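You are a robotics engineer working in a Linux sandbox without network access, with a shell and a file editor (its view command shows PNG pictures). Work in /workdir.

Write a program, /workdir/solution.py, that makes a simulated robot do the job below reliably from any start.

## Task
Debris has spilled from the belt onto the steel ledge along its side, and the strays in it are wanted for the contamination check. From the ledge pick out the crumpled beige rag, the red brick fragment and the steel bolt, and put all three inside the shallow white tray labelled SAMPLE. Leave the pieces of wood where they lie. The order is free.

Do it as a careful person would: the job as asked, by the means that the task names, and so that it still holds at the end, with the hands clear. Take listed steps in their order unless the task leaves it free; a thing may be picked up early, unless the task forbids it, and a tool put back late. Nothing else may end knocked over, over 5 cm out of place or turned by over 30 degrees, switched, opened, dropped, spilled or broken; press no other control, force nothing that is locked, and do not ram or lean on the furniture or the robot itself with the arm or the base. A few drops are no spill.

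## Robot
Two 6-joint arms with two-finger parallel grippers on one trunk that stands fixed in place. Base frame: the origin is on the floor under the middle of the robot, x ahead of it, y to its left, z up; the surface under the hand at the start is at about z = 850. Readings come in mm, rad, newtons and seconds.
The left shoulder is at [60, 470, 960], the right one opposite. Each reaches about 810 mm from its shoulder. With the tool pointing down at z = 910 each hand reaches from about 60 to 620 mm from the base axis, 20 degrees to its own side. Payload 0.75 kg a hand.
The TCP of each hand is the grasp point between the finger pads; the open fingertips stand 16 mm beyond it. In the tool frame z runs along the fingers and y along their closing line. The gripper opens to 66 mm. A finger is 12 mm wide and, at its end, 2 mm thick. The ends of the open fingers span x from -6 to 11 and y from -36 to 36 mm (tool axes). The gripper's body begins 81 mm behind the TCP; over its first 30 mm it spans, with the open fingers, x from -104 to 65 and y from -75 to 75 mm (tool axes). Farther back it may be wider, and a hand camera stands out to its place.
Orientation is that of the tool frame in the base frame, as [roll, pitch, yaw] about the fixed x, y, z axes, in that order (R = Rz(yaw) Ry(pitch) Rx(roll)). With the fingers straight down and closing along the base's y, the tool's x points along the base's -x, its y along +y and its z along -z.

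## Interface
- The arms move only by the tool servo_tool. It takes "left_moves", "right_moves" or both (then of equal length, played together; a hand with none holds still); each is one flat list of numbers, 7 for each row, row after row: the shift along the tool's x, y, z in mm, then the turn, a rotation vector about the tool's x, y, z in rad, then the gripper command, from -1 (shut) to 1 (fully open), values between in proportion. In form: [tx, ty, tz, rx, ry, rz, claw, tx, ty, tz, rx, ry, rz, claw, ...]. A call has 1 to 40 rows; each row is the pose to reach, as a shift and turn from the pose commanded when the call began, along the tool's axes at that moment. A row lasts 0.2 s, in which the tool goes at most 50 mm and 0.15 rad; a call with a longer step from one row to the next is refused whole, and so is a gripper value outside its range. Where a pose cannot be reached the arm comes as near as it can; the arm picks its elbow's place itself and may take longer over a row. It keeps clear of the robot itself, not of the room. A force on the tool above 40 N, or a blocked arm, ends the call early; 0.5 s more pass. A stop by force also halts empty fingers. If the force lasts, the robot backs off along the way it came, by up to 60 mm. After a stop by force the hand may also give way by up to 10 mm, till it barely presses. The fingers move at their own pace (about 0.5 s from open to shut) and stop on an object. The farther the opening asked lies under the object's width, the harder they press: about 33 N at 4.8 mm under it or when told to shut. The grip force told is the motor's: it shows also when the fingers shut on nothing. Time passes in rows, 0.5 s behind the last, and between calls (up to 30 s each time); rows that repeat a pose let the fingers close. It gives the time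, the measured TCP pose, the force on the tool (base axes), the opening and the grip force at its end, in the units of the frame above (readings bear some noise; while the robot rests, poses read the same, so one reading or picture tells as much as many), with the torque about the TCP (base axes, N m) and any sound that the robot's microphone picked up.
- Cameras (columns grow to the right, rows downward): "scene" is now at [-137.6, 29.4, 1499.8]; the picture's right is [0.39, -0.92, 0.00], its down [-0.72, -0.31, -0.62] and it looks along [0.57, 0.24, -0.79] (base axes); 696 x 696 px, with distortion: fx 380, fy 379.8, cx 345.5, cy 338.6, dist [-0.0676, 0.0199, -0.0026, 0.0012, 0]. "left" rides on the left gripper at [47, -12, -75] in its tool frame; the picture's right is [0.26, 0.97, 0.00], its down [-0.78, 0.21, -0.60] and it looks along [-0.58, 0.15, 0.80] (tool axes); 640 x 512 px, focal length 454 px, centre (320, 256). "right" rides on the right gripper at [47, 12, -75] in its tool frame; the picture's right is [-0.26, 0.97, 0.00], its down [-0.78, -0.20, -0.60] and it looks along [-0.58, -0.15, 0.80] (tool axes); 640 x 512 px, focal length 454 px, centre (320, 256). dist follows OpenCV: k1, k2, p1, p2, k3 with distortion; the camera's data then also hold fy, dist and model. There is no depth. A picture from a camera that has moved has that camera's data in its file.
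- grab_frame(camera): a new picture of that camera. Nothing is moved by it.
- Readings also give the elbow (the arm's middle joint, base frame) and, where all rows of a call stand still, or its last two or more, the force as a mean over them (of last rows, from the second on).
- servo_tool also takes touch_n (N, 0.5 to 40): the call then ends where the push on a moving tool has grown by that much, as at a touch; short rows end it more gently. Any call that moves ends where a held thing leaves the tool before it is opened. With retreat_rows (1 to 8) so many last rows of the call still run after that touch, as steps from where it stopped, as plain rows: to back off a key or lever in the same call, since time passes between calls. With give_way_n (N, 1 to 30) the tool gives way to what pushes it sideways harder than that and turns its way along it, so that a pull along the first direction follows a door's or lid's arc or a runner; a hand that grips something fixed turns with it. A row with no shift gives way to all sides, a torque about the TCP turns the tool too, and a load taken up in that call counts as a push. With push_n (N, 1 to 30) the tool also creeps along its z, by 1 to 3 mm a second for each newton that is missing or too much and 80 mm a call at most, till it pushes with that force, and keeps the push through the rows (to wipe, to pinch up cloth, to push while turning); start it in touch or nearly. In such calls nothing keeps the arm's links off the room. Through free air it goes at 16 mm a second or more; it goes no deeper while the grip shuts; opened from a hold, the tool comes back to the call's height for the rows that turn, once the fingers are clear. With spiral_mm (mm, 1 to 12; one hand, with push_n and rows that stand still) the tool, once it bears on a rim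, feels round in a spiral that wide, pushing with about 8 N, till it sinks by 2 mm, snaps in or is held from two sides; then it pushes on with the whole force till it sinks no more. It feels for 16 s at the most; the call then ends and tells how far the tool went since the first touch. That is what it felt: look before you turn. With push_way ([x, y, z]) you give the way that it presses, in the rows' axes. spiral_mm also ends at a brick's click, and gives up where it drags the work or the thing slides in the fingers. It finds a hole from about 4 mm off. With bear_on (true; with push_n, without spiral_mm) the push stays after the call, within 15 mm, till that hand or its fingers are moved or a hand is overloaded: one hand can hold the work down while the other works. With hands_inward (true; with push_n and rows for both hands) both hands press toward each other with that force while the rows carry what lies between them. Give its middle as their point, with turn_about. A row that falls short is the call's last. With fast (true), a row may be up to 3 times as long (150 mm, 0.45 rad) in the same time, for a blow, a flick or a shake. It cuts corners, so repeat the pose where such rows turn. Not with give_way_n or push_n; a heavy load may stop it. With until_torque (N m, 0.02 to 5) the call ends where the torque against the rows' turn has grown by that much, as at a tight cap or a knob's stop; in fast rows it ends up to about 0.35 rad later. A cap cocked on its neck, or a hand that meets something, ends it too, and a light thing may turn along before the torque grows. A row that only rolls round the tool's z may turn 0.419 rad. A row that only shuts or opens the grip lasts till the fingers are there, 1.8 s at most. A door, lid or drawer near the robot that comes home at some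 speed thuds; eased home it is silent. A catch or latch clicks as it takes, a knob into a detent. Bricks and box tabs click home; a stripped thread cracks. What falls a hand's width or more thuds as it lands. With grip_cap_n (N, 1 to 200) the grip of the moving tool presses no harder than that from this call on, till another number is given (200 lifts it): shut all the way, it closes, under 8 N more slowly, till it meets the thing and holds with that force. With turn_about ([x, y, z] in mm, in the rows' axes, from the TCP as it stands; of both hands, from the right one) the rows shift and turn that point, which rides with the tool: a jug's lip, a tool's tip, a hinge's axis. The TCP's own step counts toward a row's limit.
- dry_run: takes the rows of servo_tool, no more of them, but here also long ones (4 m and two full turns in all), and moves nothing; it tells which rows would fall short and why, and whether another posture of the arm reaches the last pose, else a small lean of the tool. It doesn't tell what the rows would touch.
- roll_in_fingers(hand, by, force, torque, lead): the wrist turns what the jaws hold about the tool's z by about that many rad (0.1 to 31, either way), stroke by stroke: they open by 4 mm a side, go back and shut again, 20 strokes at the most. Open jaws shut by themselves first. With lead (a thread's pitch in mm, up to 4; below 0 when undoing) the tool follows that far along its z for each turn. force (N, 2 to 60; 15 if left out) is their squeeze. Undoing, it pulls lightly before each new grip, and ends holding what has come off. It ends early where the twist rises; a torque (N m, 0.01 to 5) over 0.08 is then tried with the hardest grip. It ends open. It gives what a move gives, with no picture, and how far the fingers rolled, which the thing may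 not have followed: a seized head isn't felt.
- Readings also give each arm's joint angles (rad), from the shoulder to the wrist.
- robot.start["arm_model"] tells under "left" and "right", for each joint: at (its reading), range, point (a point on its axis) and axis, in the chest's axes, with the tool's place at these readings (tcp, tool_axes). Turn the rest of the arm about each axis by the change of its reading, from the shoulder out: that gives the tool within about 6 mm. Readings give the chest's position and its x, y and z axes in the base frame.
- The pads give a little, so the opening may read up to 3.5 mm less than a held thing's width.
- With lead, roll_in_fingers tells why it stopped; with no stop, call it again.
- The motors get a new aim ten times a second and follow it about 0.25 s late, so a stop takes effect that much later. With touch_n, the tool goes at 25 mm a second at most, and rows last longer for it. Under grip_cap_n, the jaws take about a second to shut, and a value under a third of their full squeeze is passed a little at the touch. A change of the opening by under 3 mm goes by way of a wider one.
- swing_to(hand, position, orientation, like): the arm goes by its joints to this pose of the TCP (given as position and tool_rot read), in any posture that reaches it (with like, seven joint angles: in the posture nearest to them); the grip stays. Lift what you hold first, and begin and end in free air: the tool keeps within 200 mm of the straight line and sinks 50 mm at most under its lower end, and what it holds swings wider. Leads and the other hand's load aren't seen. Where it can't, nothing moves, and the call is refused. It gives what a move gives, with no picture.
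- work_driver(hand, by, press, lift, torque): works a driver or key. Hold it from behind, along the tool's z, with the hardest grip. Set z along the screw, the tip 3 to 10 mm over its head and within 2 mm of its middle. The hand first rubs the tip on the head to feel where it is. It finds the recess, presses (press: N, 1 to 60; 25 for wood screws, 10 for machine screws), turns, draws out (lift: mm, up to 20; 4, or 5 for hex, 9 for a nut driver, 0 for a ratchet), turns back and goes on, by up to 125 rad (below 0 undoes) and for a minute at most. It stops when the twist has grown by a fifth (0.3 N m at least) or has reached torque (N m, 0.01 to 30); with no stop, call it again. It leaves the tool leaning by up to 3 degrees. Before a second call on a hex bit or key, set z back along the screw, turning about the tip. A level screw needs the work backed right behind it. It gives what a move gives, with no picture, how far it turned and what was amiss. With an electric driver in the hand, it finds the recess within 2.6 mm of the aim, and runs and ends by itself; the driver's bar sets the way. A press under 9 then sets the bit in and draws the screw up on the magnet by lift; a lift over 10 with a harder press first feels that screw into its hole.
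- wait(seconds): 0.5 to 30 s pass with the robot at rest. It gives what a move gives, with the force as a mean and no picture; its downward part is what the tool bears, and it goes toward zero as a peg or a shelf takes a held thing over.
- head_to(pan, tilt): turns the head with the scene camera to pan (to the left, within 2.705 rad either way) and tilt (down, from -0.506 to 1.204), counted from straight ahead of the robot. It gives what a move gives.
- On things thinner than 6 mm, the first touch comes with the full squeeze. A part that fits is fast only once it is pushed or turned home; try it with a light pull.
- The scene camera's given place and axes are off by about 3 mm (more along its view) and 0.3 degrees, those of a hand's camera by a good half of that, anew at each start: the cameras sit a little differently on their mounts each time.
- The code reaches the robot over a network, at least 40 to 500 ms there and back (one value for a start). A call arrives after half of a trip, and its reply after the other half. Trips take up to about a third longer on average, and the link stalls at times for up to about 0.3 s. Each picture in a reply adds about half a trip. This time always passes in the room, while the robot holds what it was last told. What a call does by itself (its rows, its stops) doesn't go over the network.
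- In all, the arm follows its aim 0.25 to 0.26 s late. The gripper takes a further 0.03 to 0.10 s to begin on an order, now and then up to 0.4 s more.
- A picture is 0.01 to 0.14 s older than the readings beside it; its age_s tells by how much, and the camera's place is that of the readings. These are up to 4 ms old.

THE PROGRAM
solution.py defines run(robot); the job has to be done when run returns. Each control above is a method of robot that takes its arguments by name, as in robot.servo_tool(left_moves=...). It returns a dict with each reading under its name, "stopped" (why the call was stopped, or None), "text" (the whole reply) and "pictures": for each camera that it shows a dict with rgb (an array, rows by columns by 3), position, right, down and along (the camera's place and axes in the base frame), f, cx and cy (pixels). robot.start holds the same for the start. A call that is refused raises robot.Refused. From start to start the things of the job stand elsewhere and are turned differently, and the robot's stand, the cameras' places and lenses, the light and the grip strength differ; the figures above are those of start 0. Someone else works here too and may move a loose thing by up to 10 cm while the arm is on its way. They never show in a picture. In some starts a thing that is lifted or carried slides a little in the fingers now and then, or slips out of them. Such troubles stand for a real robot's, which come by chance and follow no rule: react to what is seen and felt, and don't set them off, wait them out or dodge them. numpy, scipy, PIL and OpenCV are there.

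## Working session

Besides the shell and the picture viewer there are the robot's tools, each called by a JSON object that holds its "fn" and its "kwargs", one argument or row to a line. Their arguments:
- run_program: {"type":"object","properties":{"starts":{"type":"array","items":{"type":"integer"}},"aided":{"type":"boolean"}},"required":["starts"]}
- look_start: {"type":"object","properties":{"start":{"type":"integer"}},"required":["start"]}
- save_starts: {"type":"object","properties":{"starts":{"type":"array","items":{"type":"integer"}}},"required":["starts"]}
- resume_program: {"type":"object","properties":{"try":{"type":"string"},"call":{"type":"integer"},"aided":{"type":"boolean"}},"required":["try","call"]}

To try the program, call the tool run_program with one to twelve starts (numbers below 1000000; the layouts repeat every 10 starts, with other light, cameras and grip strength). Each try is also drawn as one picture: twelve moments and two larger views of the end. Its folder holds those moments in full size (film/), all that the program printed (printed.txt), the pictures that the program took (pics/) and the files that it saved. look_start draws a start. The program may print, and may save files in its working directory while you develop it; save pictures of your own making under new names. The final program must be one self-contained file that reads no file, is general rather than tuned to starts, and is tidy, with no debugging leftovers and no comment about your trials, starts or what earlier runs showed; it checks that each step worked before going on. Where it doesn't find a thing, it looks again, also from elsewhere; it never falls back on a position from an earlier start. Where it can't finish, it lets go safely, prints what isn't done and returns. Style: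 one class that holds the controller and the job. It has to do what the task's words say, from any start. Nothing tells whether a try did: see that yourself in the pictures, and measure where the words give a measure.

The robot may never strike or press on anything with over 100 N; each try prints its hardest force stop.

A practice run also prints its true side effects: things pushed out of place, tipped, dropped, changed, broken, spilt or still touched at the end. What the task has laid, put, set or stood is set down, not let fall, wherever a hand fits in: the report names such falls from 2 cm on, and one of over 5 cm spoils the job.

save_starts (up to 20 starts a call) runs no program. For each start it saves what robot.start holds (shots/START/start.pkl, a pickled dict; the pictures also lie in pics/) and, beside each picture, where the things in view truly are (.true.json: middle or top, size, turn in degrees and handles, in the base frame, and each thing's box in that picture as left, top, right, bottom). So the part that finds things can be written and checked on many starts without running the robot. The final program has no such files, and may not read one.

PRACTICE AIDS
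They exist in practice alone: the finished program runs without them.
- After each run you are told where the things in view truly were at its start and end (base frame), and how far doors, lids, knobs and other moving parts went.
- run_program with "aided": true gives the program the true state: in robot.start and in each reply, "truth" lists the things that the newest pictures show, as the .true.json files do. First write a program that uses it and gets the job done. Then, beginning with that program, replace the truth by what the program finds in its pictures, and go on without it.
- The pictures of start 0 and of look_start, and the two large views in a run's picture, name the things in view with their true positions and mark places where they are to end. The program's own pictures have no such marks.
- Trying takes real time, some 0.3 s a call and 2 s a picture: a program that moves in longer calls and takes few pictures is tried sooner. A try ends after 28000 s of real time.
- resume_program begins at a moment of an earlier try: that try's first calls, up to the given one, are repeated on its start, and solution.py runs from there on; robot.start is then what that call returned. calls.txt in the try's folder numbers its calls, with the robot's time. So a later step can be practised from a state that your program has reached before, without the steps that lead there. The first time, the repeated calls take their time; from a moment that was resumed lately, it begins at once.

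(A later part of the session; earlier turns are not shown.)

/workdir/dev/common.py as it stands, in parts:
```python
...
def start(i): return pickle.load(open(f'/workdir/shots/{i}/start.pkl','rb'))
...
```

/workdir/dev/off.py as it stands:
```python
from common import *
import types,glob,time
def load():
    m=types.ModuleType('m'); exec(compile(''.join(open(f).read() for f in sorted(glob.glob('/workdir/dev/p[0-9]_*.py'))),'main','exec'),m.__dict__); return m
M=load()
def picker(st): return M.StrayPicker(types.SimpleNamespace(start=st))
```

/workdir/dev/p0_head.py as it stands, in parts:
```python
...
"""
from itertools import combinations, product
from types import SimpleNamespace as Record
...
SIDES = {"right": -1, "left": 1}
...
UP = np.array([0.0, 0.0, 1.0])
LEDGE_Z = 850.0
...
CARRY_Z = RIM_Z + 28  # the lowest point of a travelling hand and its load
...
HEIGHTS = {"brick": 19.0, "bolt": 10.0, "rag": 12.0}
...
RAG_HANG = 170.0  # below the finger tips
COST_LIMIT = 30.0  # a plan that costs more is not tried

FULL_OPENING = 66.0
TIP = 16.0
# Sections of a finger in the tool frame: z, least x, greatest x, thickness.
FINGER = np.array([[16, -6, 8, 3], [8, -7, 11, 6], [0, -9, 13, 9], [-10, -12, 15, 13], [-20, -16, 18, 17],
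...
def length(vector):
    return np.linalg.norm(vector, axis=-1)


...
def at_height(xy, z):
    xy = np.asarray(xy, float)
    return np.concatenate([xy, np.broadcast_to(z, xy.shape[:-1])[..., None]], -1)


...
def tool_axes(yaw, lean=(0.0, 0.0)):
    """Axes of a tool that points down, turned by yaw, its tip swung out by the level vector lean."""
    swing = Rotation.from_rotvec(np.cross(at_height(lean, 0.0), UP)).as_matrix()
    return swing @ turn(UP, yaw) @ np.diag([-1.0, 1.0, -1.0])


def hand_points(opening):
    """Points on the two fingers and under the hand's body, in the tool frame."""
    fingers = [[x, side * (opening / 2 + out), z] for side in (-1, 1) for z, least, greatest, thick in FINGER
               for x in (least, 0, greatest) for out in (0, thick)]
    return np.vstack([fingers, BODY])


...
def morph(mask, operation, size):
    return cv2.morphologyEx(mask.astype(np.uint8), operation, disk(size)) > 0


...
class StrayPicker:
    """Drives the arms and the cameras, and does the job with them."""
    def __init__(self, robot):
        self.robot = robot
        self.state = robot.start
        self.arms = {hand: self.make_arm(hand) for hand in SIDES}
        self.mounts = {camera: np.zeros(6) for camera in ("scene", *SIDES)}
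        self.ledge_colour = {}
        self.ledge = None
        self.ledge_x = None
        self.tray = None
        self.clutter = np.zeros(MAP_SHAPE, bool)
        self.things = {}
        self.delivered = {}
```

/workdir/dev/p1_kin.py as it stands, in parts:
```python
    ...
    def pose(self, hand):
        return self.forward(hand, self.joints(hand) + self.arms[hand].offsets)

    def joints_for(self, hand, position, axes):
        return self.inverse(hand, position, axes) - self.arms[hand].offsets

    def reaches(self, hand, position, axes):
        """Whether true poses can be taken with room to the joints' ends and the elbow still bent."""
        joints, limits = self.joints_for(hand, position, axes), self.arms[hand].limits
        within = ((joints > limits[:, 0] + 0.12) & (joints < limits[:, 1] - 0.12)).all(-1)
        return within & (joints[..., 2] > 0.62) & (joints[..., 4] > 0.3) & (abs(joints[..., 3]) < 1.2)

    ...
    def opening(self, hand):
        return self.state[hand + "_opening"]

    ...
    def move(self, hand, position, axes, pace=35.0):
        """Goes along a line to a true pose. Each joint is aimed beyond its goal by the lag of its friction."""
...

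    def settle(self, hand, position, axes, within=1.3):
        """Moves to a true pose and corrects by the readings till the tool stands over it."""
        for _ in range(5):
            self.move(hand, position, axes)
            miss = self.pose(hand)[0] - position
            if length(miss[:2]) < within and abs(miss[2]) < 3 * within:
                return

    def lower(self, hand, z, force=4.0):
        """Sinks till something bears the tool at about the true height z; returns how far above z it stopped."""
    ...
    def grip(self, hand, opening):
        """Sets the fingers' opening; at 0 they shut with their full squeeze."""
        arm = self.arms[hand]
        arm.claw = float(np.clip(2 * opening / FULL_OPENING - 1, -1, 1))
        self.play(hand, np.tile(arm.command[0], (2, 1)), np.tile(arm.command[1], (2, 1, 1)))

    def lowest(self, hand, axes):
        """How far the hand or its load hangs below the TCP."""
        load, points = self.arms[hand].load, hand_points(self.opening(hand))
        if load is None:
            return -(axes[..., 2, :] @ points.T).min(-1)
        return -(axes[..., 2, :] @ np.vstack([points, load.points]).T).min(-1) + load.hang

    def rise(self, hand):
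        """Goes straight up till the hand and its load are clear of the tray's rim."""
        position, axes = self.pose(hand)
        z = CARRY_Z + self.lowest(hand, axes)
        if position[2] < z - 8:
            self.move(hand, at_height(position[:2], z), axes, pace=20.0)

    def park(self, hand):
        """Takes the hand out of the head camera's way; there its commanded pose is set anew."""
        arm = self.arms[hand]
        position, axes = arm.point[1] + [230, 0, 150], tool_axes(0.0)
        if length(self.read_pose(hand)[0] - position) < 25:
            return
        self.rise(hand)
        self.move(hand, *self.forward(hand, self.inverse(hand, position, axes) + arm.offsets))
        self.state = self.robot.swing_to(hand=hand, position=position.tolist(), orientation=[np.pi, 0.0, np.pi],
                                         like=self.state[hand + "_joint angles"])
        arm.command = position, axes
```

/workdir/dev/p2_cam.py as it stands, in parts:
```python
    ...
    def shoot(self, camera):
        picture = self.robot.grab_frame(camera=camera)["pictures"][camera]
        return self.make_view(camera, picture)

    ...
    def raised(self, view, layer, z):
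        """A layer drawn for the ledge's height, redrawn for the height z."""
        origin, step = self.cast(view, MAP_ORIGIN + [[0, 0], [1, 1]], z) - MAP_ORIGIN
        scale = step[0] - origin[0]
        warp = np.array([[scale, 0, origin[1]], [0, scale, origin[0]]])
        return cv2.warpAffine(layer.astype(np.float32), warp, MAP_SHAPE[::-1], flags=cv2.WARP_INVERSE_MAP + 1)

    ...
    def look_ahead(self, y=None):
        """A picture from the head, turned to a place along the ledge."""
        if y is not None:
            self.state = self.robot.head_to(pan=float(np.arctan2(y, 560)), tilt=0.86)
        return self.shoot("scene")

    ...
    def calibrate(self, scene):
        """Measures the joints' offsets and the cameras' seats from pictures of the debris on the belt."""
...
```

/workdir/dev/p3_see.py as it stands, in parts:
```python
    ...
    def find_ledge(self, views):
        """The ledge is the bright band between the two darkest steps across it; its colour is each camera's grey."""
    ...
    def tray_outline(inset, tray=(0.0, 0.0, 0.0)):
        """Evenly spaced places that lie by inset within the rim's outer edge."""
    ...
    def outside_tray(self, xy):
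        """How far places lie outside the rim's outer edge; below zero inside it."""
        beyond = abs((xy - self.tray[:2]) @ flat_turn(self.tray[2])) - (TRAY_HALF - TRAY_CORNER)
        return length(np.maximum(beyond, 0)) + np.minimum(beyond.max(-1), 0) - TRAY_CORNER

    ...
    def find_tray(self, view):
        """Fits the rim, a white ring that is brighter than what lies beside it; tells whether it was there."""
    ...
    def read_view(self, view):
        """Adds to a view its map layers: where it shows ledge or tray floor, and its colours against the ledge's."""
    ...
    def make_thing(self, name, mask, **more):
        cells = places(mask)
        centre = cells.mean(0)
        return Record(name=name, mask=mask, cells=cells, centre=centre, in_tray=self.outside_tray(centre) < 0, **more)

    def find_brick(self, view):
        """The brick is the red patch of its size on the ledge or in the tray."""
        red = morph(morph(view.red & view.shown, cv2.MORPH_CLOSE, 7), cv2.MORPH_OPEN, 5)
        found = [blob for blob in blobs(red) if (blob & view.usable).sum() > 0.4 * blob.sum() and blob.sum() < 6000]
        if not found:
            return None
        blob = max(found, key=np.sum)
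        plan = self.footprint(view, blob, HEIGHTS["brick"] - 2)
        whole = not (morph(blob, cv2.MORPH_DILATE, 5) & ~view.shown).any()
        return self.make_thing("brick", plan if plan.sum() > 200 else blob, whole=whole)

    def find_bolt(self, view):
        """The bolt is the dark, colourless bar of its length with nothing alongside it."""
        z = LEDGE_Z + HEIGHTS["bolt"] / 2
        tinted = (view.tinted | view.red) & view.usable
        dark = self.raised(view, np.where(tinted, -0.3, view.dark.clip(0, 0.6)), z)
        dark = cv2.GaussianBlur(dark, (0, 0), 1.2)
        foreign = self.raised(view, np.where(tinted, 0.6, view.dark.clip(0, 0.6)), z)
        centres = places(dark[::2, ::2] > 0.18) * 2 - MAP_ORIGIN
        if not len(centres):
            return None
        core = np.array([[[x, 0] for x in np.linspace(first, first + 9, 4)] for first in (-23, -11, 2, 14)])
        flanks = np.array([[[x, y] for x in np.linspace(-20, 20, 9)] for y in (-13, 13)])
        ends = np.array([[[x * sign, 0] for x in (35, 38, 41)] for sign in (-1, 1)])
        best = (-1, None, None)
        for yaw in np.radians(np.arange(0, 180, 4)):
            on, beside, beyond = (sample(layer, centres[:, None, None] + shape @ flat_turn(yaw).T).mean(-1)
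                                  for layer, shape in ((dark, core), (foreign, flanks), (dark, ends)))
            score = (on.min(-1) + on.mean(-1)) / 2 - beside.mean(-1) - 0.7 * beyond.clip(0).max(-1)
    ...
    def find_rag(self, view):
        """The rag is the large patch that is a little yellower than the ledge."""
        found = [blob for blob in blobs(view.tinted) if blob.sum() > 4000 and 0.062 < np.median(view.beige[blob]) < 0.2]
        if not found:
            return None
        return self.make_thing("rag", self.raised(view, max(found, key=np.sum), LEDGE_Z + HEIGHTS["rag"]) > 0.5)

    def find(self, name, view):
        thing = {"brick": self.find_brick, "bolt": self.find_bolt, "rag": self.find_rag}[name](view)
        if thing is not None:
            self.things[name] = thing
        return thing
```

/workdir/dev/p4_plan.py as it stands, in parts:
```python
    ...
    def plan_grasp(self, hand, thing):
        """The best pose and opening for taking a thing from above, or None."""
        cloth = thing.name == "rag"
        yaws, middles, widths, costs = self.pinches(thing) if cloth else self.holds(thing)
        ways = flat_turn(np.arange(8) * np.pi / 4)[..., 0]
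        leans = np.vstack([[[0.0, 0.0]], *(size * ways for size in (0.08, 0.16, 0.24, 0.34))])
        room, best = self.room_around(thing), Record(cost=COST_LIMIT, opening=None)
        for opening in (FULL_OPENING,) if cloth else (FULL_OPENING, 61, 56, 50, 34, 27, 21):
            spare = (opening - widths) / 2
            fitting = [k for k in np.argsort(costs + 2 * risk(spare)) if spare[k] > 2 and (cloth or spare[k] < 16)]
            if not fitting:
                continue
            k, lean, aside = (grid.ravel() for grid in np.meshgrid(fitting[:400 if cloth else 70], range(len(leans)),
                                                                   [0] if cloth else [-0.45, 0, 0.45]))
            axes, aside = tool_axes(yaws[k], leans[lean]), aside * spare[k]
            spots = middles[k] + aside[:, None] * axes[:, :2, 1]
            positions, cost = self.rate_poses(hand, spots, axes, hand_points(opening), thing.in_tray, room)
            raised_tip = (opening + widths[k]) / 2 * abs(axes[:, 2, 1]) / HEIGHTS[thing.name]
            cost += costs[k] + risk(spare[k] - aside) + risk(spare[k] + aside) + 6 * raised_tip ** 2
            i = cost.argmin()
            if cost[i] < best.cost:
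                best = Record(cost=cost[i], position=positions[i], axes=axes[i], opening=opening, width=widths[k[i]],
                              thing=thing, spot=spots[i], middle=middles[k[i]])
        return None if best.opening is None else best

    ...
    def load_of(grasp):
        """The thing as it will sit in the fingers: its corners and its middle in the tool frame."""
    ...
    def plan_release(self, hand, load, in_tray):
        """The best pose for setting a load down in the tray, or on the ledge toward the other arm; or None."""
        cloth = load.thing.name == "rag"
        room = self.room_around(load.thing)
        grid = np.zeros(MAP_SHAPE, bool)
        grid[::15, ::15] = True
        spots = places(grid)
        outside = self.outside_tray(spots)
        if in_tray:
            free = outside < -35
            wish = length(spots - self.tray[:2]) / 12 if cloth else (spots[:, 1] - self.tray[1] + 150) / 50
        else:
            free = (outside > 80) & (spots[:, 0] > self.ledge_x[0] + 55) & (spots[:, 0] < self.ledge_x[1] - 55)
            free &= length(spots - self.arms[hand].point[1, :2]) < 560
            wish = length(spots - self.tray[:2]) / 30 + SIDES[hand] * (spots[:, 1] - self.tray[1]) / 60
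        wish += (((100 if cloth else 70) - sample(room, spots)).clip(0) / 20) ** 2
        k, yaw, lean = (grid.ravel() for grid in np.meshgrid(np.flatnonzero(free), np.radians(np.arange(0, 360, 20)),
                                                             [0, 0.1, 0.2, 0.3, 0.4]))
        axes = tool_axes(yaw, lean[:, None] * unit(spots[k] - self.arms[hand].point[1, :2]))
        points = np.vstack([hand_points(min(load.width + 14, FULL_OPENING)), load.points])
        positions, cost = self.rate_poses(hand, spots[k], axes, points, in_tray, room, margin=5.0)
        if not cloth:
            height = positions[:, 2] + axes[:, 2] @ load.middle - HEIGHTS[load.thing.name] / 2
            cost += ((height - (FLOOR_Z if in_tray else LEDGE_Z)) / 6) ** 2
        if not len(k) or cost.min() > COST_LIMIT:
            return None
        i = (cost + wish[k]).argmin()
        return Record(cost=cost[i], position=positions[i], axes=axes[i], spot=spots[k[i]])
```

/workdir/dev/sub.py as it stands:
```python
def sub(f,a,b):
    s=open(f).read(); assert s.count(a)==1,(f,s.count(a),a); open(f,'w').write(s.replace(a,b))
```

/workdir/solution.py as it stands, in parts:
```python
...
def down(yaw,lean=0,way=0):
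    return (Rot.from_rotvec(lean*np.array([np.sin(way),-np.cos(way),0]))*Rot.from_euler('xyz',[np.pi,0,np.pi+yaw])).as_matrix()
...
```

```bash
cd /workdir/dev
cat > p5_job.py <<'EOF'
    # ---------------------------------------------------------------- picking and placing

    def approach(self, hand, grasp):
        """Goes over the thing and looks at it anew, till the grasp rests on a fresh picture of all of it."""
        name = grasp.thing.name
        for _ in range(5):
            above = at_height(grasp.position[:2], CARRY_Z + self.lowest(hand, grasp.axes))
            lookouts = above + np.outer([0] if name == "rag" else [30, 15, 0], at_height(grasp.axes[:2, 0], 0.0))
            self.travel(hand, lookouts[self.reaches(hand, lookouts, grasp.axes).argmax()], grasp.axes)
            thing = self.find(name, self.read_view(self.shoot("scene" if name == "rag" else hand)), grasp.thing.centre)
            if thing is None:
                raise RuntimeError("it is no longer where it was seen")
            last, grasp = grasp, self.plan_grasp(hand, thing)
            if grasp is None:
                raise RuntimeError("there is no room for the fingers")
            if length(thing.centre - last.thing.centre) < 15 and grasp.axes[:, 0] @ last.axes[:, 0] > 0.85:
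                break
        return grasp

    def take(self, hand, grasp):
        """Grasps the thing and lifts it."""
        self.grip(hand, FULL_OPENING)
        grasp = self.approach(hand, grasp)
        name = grasp.thing.name
        self.grip(hand, grasp.opening)
        self.come_down(hand, grasp.position + UP * (55 if name == "rag" else HEIGHTS[name] + 10), grasp.axes)
        if not self.still_there(hand, grasp.thing):
            raise RuntimeError("it has been moved")
        if self.lower(hand, grasp.position[2]) > (22 if name == "rag" else 10):
            raise RuntimeError("the fingers landed on something")
        self.grip(hand, 0)
        if name != "rag" and abs(self.opening(hand) - grasp.width) > 4 + 0.2 * grasp.width:
            raise RuntimeError("the fingers shut on something else")
        self.arms[hand].load = self.load_of(grasp)
        self.check_load(hand)
        del self.things[name]
        self.rise(hand)
        self.check_load(hand)

    def still_there(self, hand, thing):
        """A last look from just above: do the cells that the thing covered still show it?"""
        view = self.read_view(self.shoot("scene" if thing.name == "rag" else hand))
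        layer = {"brick": view.red, "bolt": view.dark > 0.12, "rag": view.tinted}[thing.name]
        z = LEDGE_Z + HEIGHTS[thing.name] / 2
        cells = thing.mask & (self.raised(view, view.usable, z) > 0.5)
        return cells.sum() < 100 or self.raised(view, morph(layer, cv2.MORPH_DILATE, 7), z)[cells].mean() > 0.7

    def check_load(self, hand):
        if self.opening(hand) < 1:
            self.arms[hand].load = None
            raise RuntimeError("the fingers are empty")

    def set_down(self, hand, in_tray):
        """Carries the load over its place, lowers it till it rests, lets go and checks that it lies there."""
        arm = self.arms[hand]
        name, planned_for = arm.load.thing.name, None
        for _ in range(4):
            if planned_for is not None and length(self.tray_outline(0, self.tray) - planned_for).max() < 9:
                break
            release, planned_for = self.plan_release(hand, arm.load, in_tray), self.tray_outline(0, self.tray)
            if release is None:
                raise RuntimeError("there is no place within reach")
            self.travel(hand, release.position, release.axes)
            self.check_load(hand)
            self.find_tray(self.look_ahead())
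        self.come_down(hand, release.position + UP * 30, release.axes)
        self.check_load(hand)
        if self.lower(hand, release.position[2] + (6 if name == "rag" else 0)) > 30:
            raise RuntimeError("it cannot be lowered")
        self.let_go(hand)
        if name != "rag":
            self.confirm(hand, name, release)

    def let_go(self, hand):
        arm = self.arms[hand]
        self.grip(hand, self.opening(hand) + (45 if arm.load.hang else 14))
        arm.load = None
        self.rise(hand)

    def confirm(self, hand, name, release):
        """Looks at the thing that was set down."""
        self.grip(hand, FULL_OPENING)
        if self.find(name, self.read_view(self.shoot(hand)), release.spot) is None:
            raise RuntimeError("it is not seen where it was set down")

    def deliver(self, thing):
        """Takes a thing to the tray; if no arm reaches both, one sets it down within the other's reach."""
        options = []
        for hand in SIDES:
            grasp = self.plan_grasp(hand, thing)
            if grasp is not None:
                release = self.plan_release(hand, self.load_of(grasp), True)
                direct = release is not None and release.cost < RELAY_COST
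                options.append((grasp.cost + (release.cost if direct else RELAY_COST), hand, grasp, direct))
        if not options:
            raise RuntimeError("no hand can get at it")
        _, hand, grasp, direct = min(options)
        self.take(hand, grasp)
        self.set_down(hand, direct)

    def recover(self):
        """Sets down what a hand still holds, opens the fingers and takes both hands out of the way."""
        for hand, arm in self.arms.items():
            steps = [lambda: self.set_down(hand, False), lambda: self.lower(hand, LEDGE_Z + TIP)]
            for step in steps:
                if arm.load is not None and self.opening(hand) >= 1:
                    with suppress(RuntimeError, self.robot.Refused):
                        step()
            arm.load = None
            for _ in range(3):
                with suppress(RuntimeError, self.robot.Refused):
                    if arm.claw == -1:
                        self.grip(hand, self.opening(hand) + 14)
                    self.park(hand)
                    break

    # ---------------------------------------------------------------- the job

    def get_ready(self):
        """Clears the head's view, calibrates, and finds the tray and the ledge."""
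        for hand in SIDES:
            self.park(hand)
        views = self.calibrate(self.look_ahead(OUTLOOKS[0]))
        for y in OUTLOOKS:
            views[0] = self.look_ahead(y)
            if self.find_tray(views[0]):
                self.find_ledge(views)
                return
        raise RuntimeError("the tray is not in sight")

    def survey(self):
        """Looks over the ledge from the head; a thing that was seen in the tray and is now covered stays known."""
        view = self.look_ahead(OUTLOOKS[0])
        self.find_tray(view)
        self.read_view(view)
        for name in HEIGHTS:
            known = self.things.pop(name, None)
            if known is not None and known.in_tray and name != "rag":
                self.things[name] = known
            self.find(name, view, known.centre if name in self.things else None)

    def search(self, name):
        """Looks for a thing with the head turned to both sides, then with the hands' cameras along the ledge."""
        for y in OUTLOOKS[1:]:
            if self.find(name, self.read_view(self.look_ahead(y))):
                return
        for hand, side in SIDES.items():
            for spot in ((330, 20), (300, 250), (430, 180), (400, 330), (330, 520)):
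                position = np.array([spot[0], side * spot[1], 1010.0])
                yaws = np.radians([180, 135, -135, 90, -90, 0])
                reached = self.reaches(hand, np.tile(position, (len(yaws), 1)), tool_axes(yaws))
                if reached.any():
                    self.travel(hand, position, tool_axes(yaws[reached.argmax()]))
                    if self.find(name, self.read_view(self.shoot(hand))):
                        self.park(hand)
                        return
            self.park(hand)
        raise RuntimeError("it is nowhere to be seen")

    def left_to_do(self):
        return [name for name in HEIGHTS if name not in self.things or not self.things[name].in_tray]

    def work(self):
        for _ in range(3):
            try:
                self.get_ready()
                break
            except (RuntimeError, self.robot.Refused) as trouble:
                print(f"Getting ready: {trouble}")
                self.recover()
        tries = dict.fromkeys(HEIGHTS, 0)
        while self.ledge is not None:
            self.survey()
            waiting = [name for name in self.left_to_do() if tries[name] < TRIES]
            if not waiting:
                break
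            name = min(waiting, key=lambda each: tries[each] // 4)
            tries[name] += 1
            try:
                if name not in self.things:
                    self.search(name)
                if not self.things[name].in_tray:
                    self.deliver(self.things[name])
            except (RuntimeError, self.robot.Refused) as trouble:
                print(f"The {name}: {trouble}")
            self.recover()
        missing = self.left_to_do()
        print("Not in the tray: " + ", ".join(missing) if missing else "The brick, the bolt and the rag are in the tray.")


def run(robot):
    StrayPicker(robot).work()
EOF
python3 - <<'EOF'
from sub import sub
sub('p0_head.py','from itertools import','from contextlib import suppress\nfrom itertools import')
sub('p0_head.py','''COST_LIMIT = 30.0  # a plan that costs more is not tried
''','''COST_LIMIT = 30.0  # a plan that costs more is not tried
RELAY_COST = 8.0  # of passing a thing to the other arm by way of the ledge
TRIES = 8  # for each thing
OUTLOOKS = (120.0, -350.0, 600.0)  # places along the ledge that the head turns to
''')
sub('p0_head.py','''        self.delivered = {}
''','')
sub('p1_kin.py','''    def settle(self, hand, position, axes, within=1.3):
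        """Moves to a true pose and corrects by the readings till the tool stands over it."""
        for _ in range(5):
            self.move(hand, position, axes)
            miss = self.pose(hand)[0] - position
            if length(miss[:2]) < within and abs(miss[2]) < 3 * within:
                return
''','''    def come_down(self, hand, position, axes):
        """Sinks to a true pose in stages, so that the joints keep their ways and their lags get known."""
        top = CARRY_Z + self.lowest(hand, axes)
        self.move(hand, at_height(position[:2], top), axes)
        heights = [z for z in position[2] + np.array([45, 22, 8, 0]) if z < top - 10]
        for _ in range(3):
            for z in heights:
                self.move(hand, at_height(position[:2], z), axes, pace=15.0)
            if length(self.pose(hand)[0][:2] - position[:2]) < 2:
                return
            heights = position[2] + np.array([25, 9, 0])
''')
sub('p1_kin.py','''    def park(self, hand):
''','''    def travel(self, hand, position, axes):
        """Goes to a true pose, or to the place above it where the hand and its load clear the tray's rim."""
        self.rise(hand)
        self.move(hand, at_height(position[:2], max(position[2], CARRY_Z + self.lowest(hand, axes))), axes)

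    def park(self, hand):
''')
sub('p4_plan.py','''            free = (outside > 80) & (spots[:, 0] > self.ledge_x[0] + 55) & (spots[:, 0] < self.ledge_x[1] - 55)
            free &= length(spots - self.arms[hand].point[1, :2]) < 560
            wish = length(spots - self.tray[:2]) / 30 + SIDES[hand] * (spots[:, 1] - self.tray[1]) / 60
''','''            shoulder = self.arms[hand].point[1, :2]
            free = (outside > 70) & (spots[:, 0] > self.ledge_x[0] + 45) & (spots[:, 0] < self.ledge_x[1] - 45)
            free &= length(spots - shoulder) < 560
            wish = length(spots - shoulder * [1, -1]) / 8
''')
sub('p3_see.py','''    def find(self, name, view):
        thing = {"brick": self.find_brick, "bolt": self.find_bolt, "rag": self.find_rag}[name](view)
''','''    def find(self, name, view, near=None):
        """Looks for a thing in a view and notes it; the bolt is only looked for around the place near, if given."""
        if name == "bolt":
            thing = self.find_bolt(view, near)
        else:
            thing = self.find_brick(view) if name == "brick" else self.find_rag(view)
''')
sub('p3_see.py','def find_bolt(self, view):','def find_bolt(self, view, near):')
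sub('p3_see.py','''        if not len(centres):
''','''        if near is not None:
            centres = centres[length(centres - near) < 45]
        if not len(centres):
''')
sub('p3_see.py','''        return self.make_thing("rag", self.raised(view, max(found, key=np.sum), LEDGE_Z + HEIGHTS["rag"]) > 0.5)
''','''        blob = max(found, key=np.sum)
        rag = self.make_thing("rag", self.raised(view, blob, LEDGE_Z + HEIGHTS["rag"]) > 0.5)
        rag.in_tray &= (blob & ~morph(view.in_tray, cv2.MORPH_DILATE, 9)).sum() < 60
        return rag
''')
sub('p4_plan.py','''hand_points(opening), thing.in_tray, room)''','''hand_points(opening), in_tray, room)''')
sub('p4_plan.py','''        cloth = thing.name == "rag"
        yaws, middles''','''        cloth, in_tray = thing.name == "rag", self.outside_tray(thing.centre) < 0
        yaws, middles''')
EOF
cat > z_dev.py <<'EOF'


# ======== development harness ========
import pickle as _pk, time as _tm, traceback as _tb
class _Proxy:
    def __init__(s, r):
        s._r=r; s.start=r.start; s.Refused=r.Refused; s.log=[]
    def __getattr__(s, n):
        f=getattr(s._r,n)
        def g(**kw):
            try: x=f(**kw)
            except s.Refused as e:
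                s.log.append((n,kw,str(e))); raise
            y=dict(x)
            if x.get('pictures'):
                y['pictures']={c:{**p,'rgb':cv2.imencode('.png',p['rgb'])[1]} for c,p in x['pictures'].items()}
            s.log.append((n,kw,y)); return x
        return g
_OUT=[]
def _say(*a):
    _OUT.append(' '.join(str(v) for v in a))
def _wrap(name, fmt):
    f=getattr(StrayPicker,name)
    def g(s,*a,**k):
        r=f(s,*a,**k)
        t=fmt(s,r,*a,**k)
        if t: _say(f'[{len(s.robot.log)} {s.state["time"]:.0f}s]',name,t)
        return r
    setattr(StrayPicker,name,g)
def _plan(s,g,hand,*a):
    if g is None: return hand+' None'
    j=s.joints_for(hand,g.position,g.axes)
    return f"{hand} c{g.cost:.1f} p{g.position.round()} lean {np.degrees(np.arccos(min(1,-g.axes[2,2]))):.0f} ytilt {np.degrees(np.arcsin(g.axes[2,1])):.0f} roll {j[5]:.1f}"+(f" op {g.opening} w {g.width:.0f} off {(g.spot-g.middle).round(1)}" if hasattr(g,'opening') else '')
def _install():
    _wrap('move',lambda s,r,h,p,a,**k:f"{h} {np.round(p)} miss {(s.pose(h)[0]-p).round(1)} {np.degrees(Rotation.from_matrix(s.pose(h)[1]@a.T).magnitude()):.1f}deg lag {np.degrees(s.arms[h].lag).round(1).tolist()}")
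    _wrap('play',lambda s,r,h,p,a,**k:(f"{h} {k} {r} at {s.pose(h)[0].round(1)} F {s.state[h+'_contact_force']}" if k or r else None))
    _wrap('lower',lambda s,r,h,z,**k:f"{h} left {r:.1f} at {s.pose(h)[0].round(1)}")
    _wrap('grip',lambda s,r,h,o:f"{h} {o:.0f} -> {s.opening(h)} at {s.pose(h)[0].round(1)}")
    _wrap('plan_grasp',_plan); _wrap('plan_release',_plan)
    _wrap('find',lambda s,r,n,v,near=None:f"{n} {v.camera} "+('None' if r is None else f"{r.centre.round(1)} n{len(r.cells)} in {r.in_tray}")+(f" score {getattr(s,'bolt_',0):.2f}" if n=='bolt' else ''))
    _wrap('find_tray',lambda s,r,v:f"{r} {None if s.tray is None else s.tray.round(2).tolist()} fit {getattr(s,'fit_',0):.2f}")
    _wrap('find_ledge',lambda s,r,v:f"{s.ledge_x}")
    _wrap('still_there',lambda s,r,*a:f"{r}")
    _wrap('adjust',lambda s,r,v,n,d:f"n {len(n)} scene {(n[:,0]==0).sum()} gap {np.median(abs(r[:len(n)])):.2f} R {np.degrees(s.arms['right'].offsets).round(1)} L {np.degrees(s.arms['left'].offsets).round(1)} mounts "+' '.join(str(m[:3].round(1)) for m in s.mounts.values()))
_print=print
def print(*a):
    _say('>>',*a); _print(*a)
def run(robot):
    np.set_printoptions(suppress=True,linewidth=200)
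    _install(); p=_Proxy(robot)
    try: StrayPicker(p).work()
    except Exception: _say(_tb.format_exc()); _print(_tb.format_exc())
    finally:
        open('trace.txt','w').write('\n'.join(_OUT)+'\n'); _pk.dump((robot.start,p.log),open('log.pkl','wb'))
EOF
cat > build.sh <<'EOF'
#!/bin/bash
cd /workdir/dev
if [ "$1" = final ]; then cat p[0-9]_*.py > ../solution.py; else cat p[0-9]_*.py z_dev.py > ../solution.py; fi
python3 -m py_compile ../solution.py && wc -l ../solution.py
EOF
chmod +x build.sh; ./build.sh
python3 - <<'EOF'
from off import *
c=picker(start(0))
for hand, side in M.SIDES.items():
    for ahead, inward, above, yaw in ((330, 40, 130, 0.45), (260, 220, 130, -0.3), (370, 250, 40, 0.0),(310, 390, 40, 0.3), (240, 410, 100, -0.35), (340, 120, 40, -0.5)):
        p=c.arms[hand].point[1] + [ahead, -side * inward, above]
        print(hand,p,c.reaches(hand,p,M.tool_axes(-side*yaw)),c.joints_for(hand,p,M.tool_axes(-side*yaw)).round(2))
EOF
```

```text
1001 ../solution.py
right [ 389.9 -430.2 1089.9] True [ 0.12 -0.09  1.57 -0.    1.66 -0.33]
right [ 319.9 -250.2 1089.9] True [ 0.7  -0.06  1.54 -0.    1.66  1.  ]
right [ 429.9 -220.2  999.9] True [ 0.59  0.31  1.36 -0.    1.48  0.59]
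right [369.9 -80.2 999.9] True [ 0.9   0.51  1.04 -0.    1.59  0.6 ]
right [ 299.9  -60.2 1059.9] True [ 1.04  0.43  0.96 -0.    1.75  1.39]
right [ 399.9 -350.2  999.9] True [ 0.34  0.02  1.75 -0.    1.37  0.84]
left [ 389.9  429.8 1089.9] True [ 0.12 -0.09  1.57  0.    1.66 -0.33]
left [ 319.9  249.8 1089.9] True [ 0.7  -0.06  1.54  0.    1.66  1.  ]
left [429.9 219.8 999.9] True [0.59 0.31 1.36 0.   1.48 0.59]
left [369.9  79.8 999.9] True [0.9  0.51 1.04 0.   1.59 0.6 ]
left [ 299.9   59.8 1059.9] True [1.04 0.43 0.96 0.   1.75 1.39]
left [399.9 349.8 999.9] True [0.34 0.02 1.75 0.   1.37 0.84]
```

{"fn": "run_program", "kwargs": {
  "starts": [1],
  "aided": true
}}

```text
start 1: the program ran to its end; ended at 461 s after 249 calls; force stops 0; side effects: brick fragment was let fall 3 cm into its place; picture: runs/007_start1/film.png
truly, at the start (base frame, mm): brick fragment middle [262.0, -90.0, 859.0], turned 125.0 degrees; sample tray middle [324.0, 149.0, 887.0], turned 91.0 degrees; steel bolt middle [456.0, -76.0, 856.0], turned 38.0 degrees; rag middle [353.0, 448.0, 861.0], its own corners [[345.0, 475.0, 851.0], [293.0, 423.0, 851.0], [259.0, 393.0, 851.0], [485.0, 457.0, 851.0]], 46% lying open; chipboard sample middle [301.0, -220.0, 857.0], turned -90.0 degrees; weathered wood sample middle [430.0, -230.0, 857.0], turned -90.0 degrees; pine splinter middle [608.0, 300.0, 853.0], turned -34.0 degrees; pine splinter middle [607.0, 377.0, 853.0], turned -48.0 degrees; pine splinter middle [612.0, 438.0, 852.0], turned -66.0 degrees; pine sample middle [300.0, 610.0, 857.0], turned -90.0 degrees; plaster lump middle [624.0, 142.0, 856.0], turned -47.0 degrees; pine splinter middle [654.0, 480.0, 852.0], turned -38.0 degrees; plaster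 lump middle [641.0, -60.0, 869.0], turned -62.0 degrees; weathered offcut middle [639.0, -69.0, 857.0], turned -136.0 degrees; plaster lump middle [651.0, 0.0, 869.0], turned -149.0 degrees
truly, at the end (base frame, mm): brick fragment middle [304.0, 56.0, 863.0], turned -65.0 degrees; sample tray middle [324.0, 149.0, 887.0], turned 91.0 degrees; steel bolt middle [371.0, 94.0, 860.0], turned 3.0 degrees; rag middle [319.0, 208.0, 865.0], its own corners [[295.0, 197.0, 855.0], [260.0, 245.0, 855.0], [212.0, 199.0, 855.0], [412.0, 231.0, 856.0]], 34% lying open; pine sample middle [300.0, 610.0, 857.0], turned -90.0 degrees; chipboard sample middle [301.0, -220.0, 857.0], turned -90.0 degrees; plastic tray middle [355.0, -740.0, 887.0], turned -90.0 degrees; weathered wood sample middle [430.0, -230.0, 857.0], turned -90.0 degrees; weathered splinter middle [607.0, -421.0, 892.0], turned -127.0 degrees; chipboard chip middle [598.0, -388.0, 868.0], turned -130.0 degrees; pine splinter middle [622.0, -523.0, 867.0], turned -4.0 degrees; pine splinter middle [612.0, 438.0, 852.0], turned -66.0 degrees; pine splinter middle [607.0, 377.0, 853.0], turned -48.0 degrees; pine splinter middle [599.0, 607.0, 852.0], turned -90.0 degrees; pine splinter middle [626.0, -355.0, 868.0], turned -103.0 degrees; pine splinter middle [608.0, 300.0, 853.0], turned -34.0 degrees
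The bolt: the fingers landed on something
The brick, the bolt and the rag are in the tray.
```

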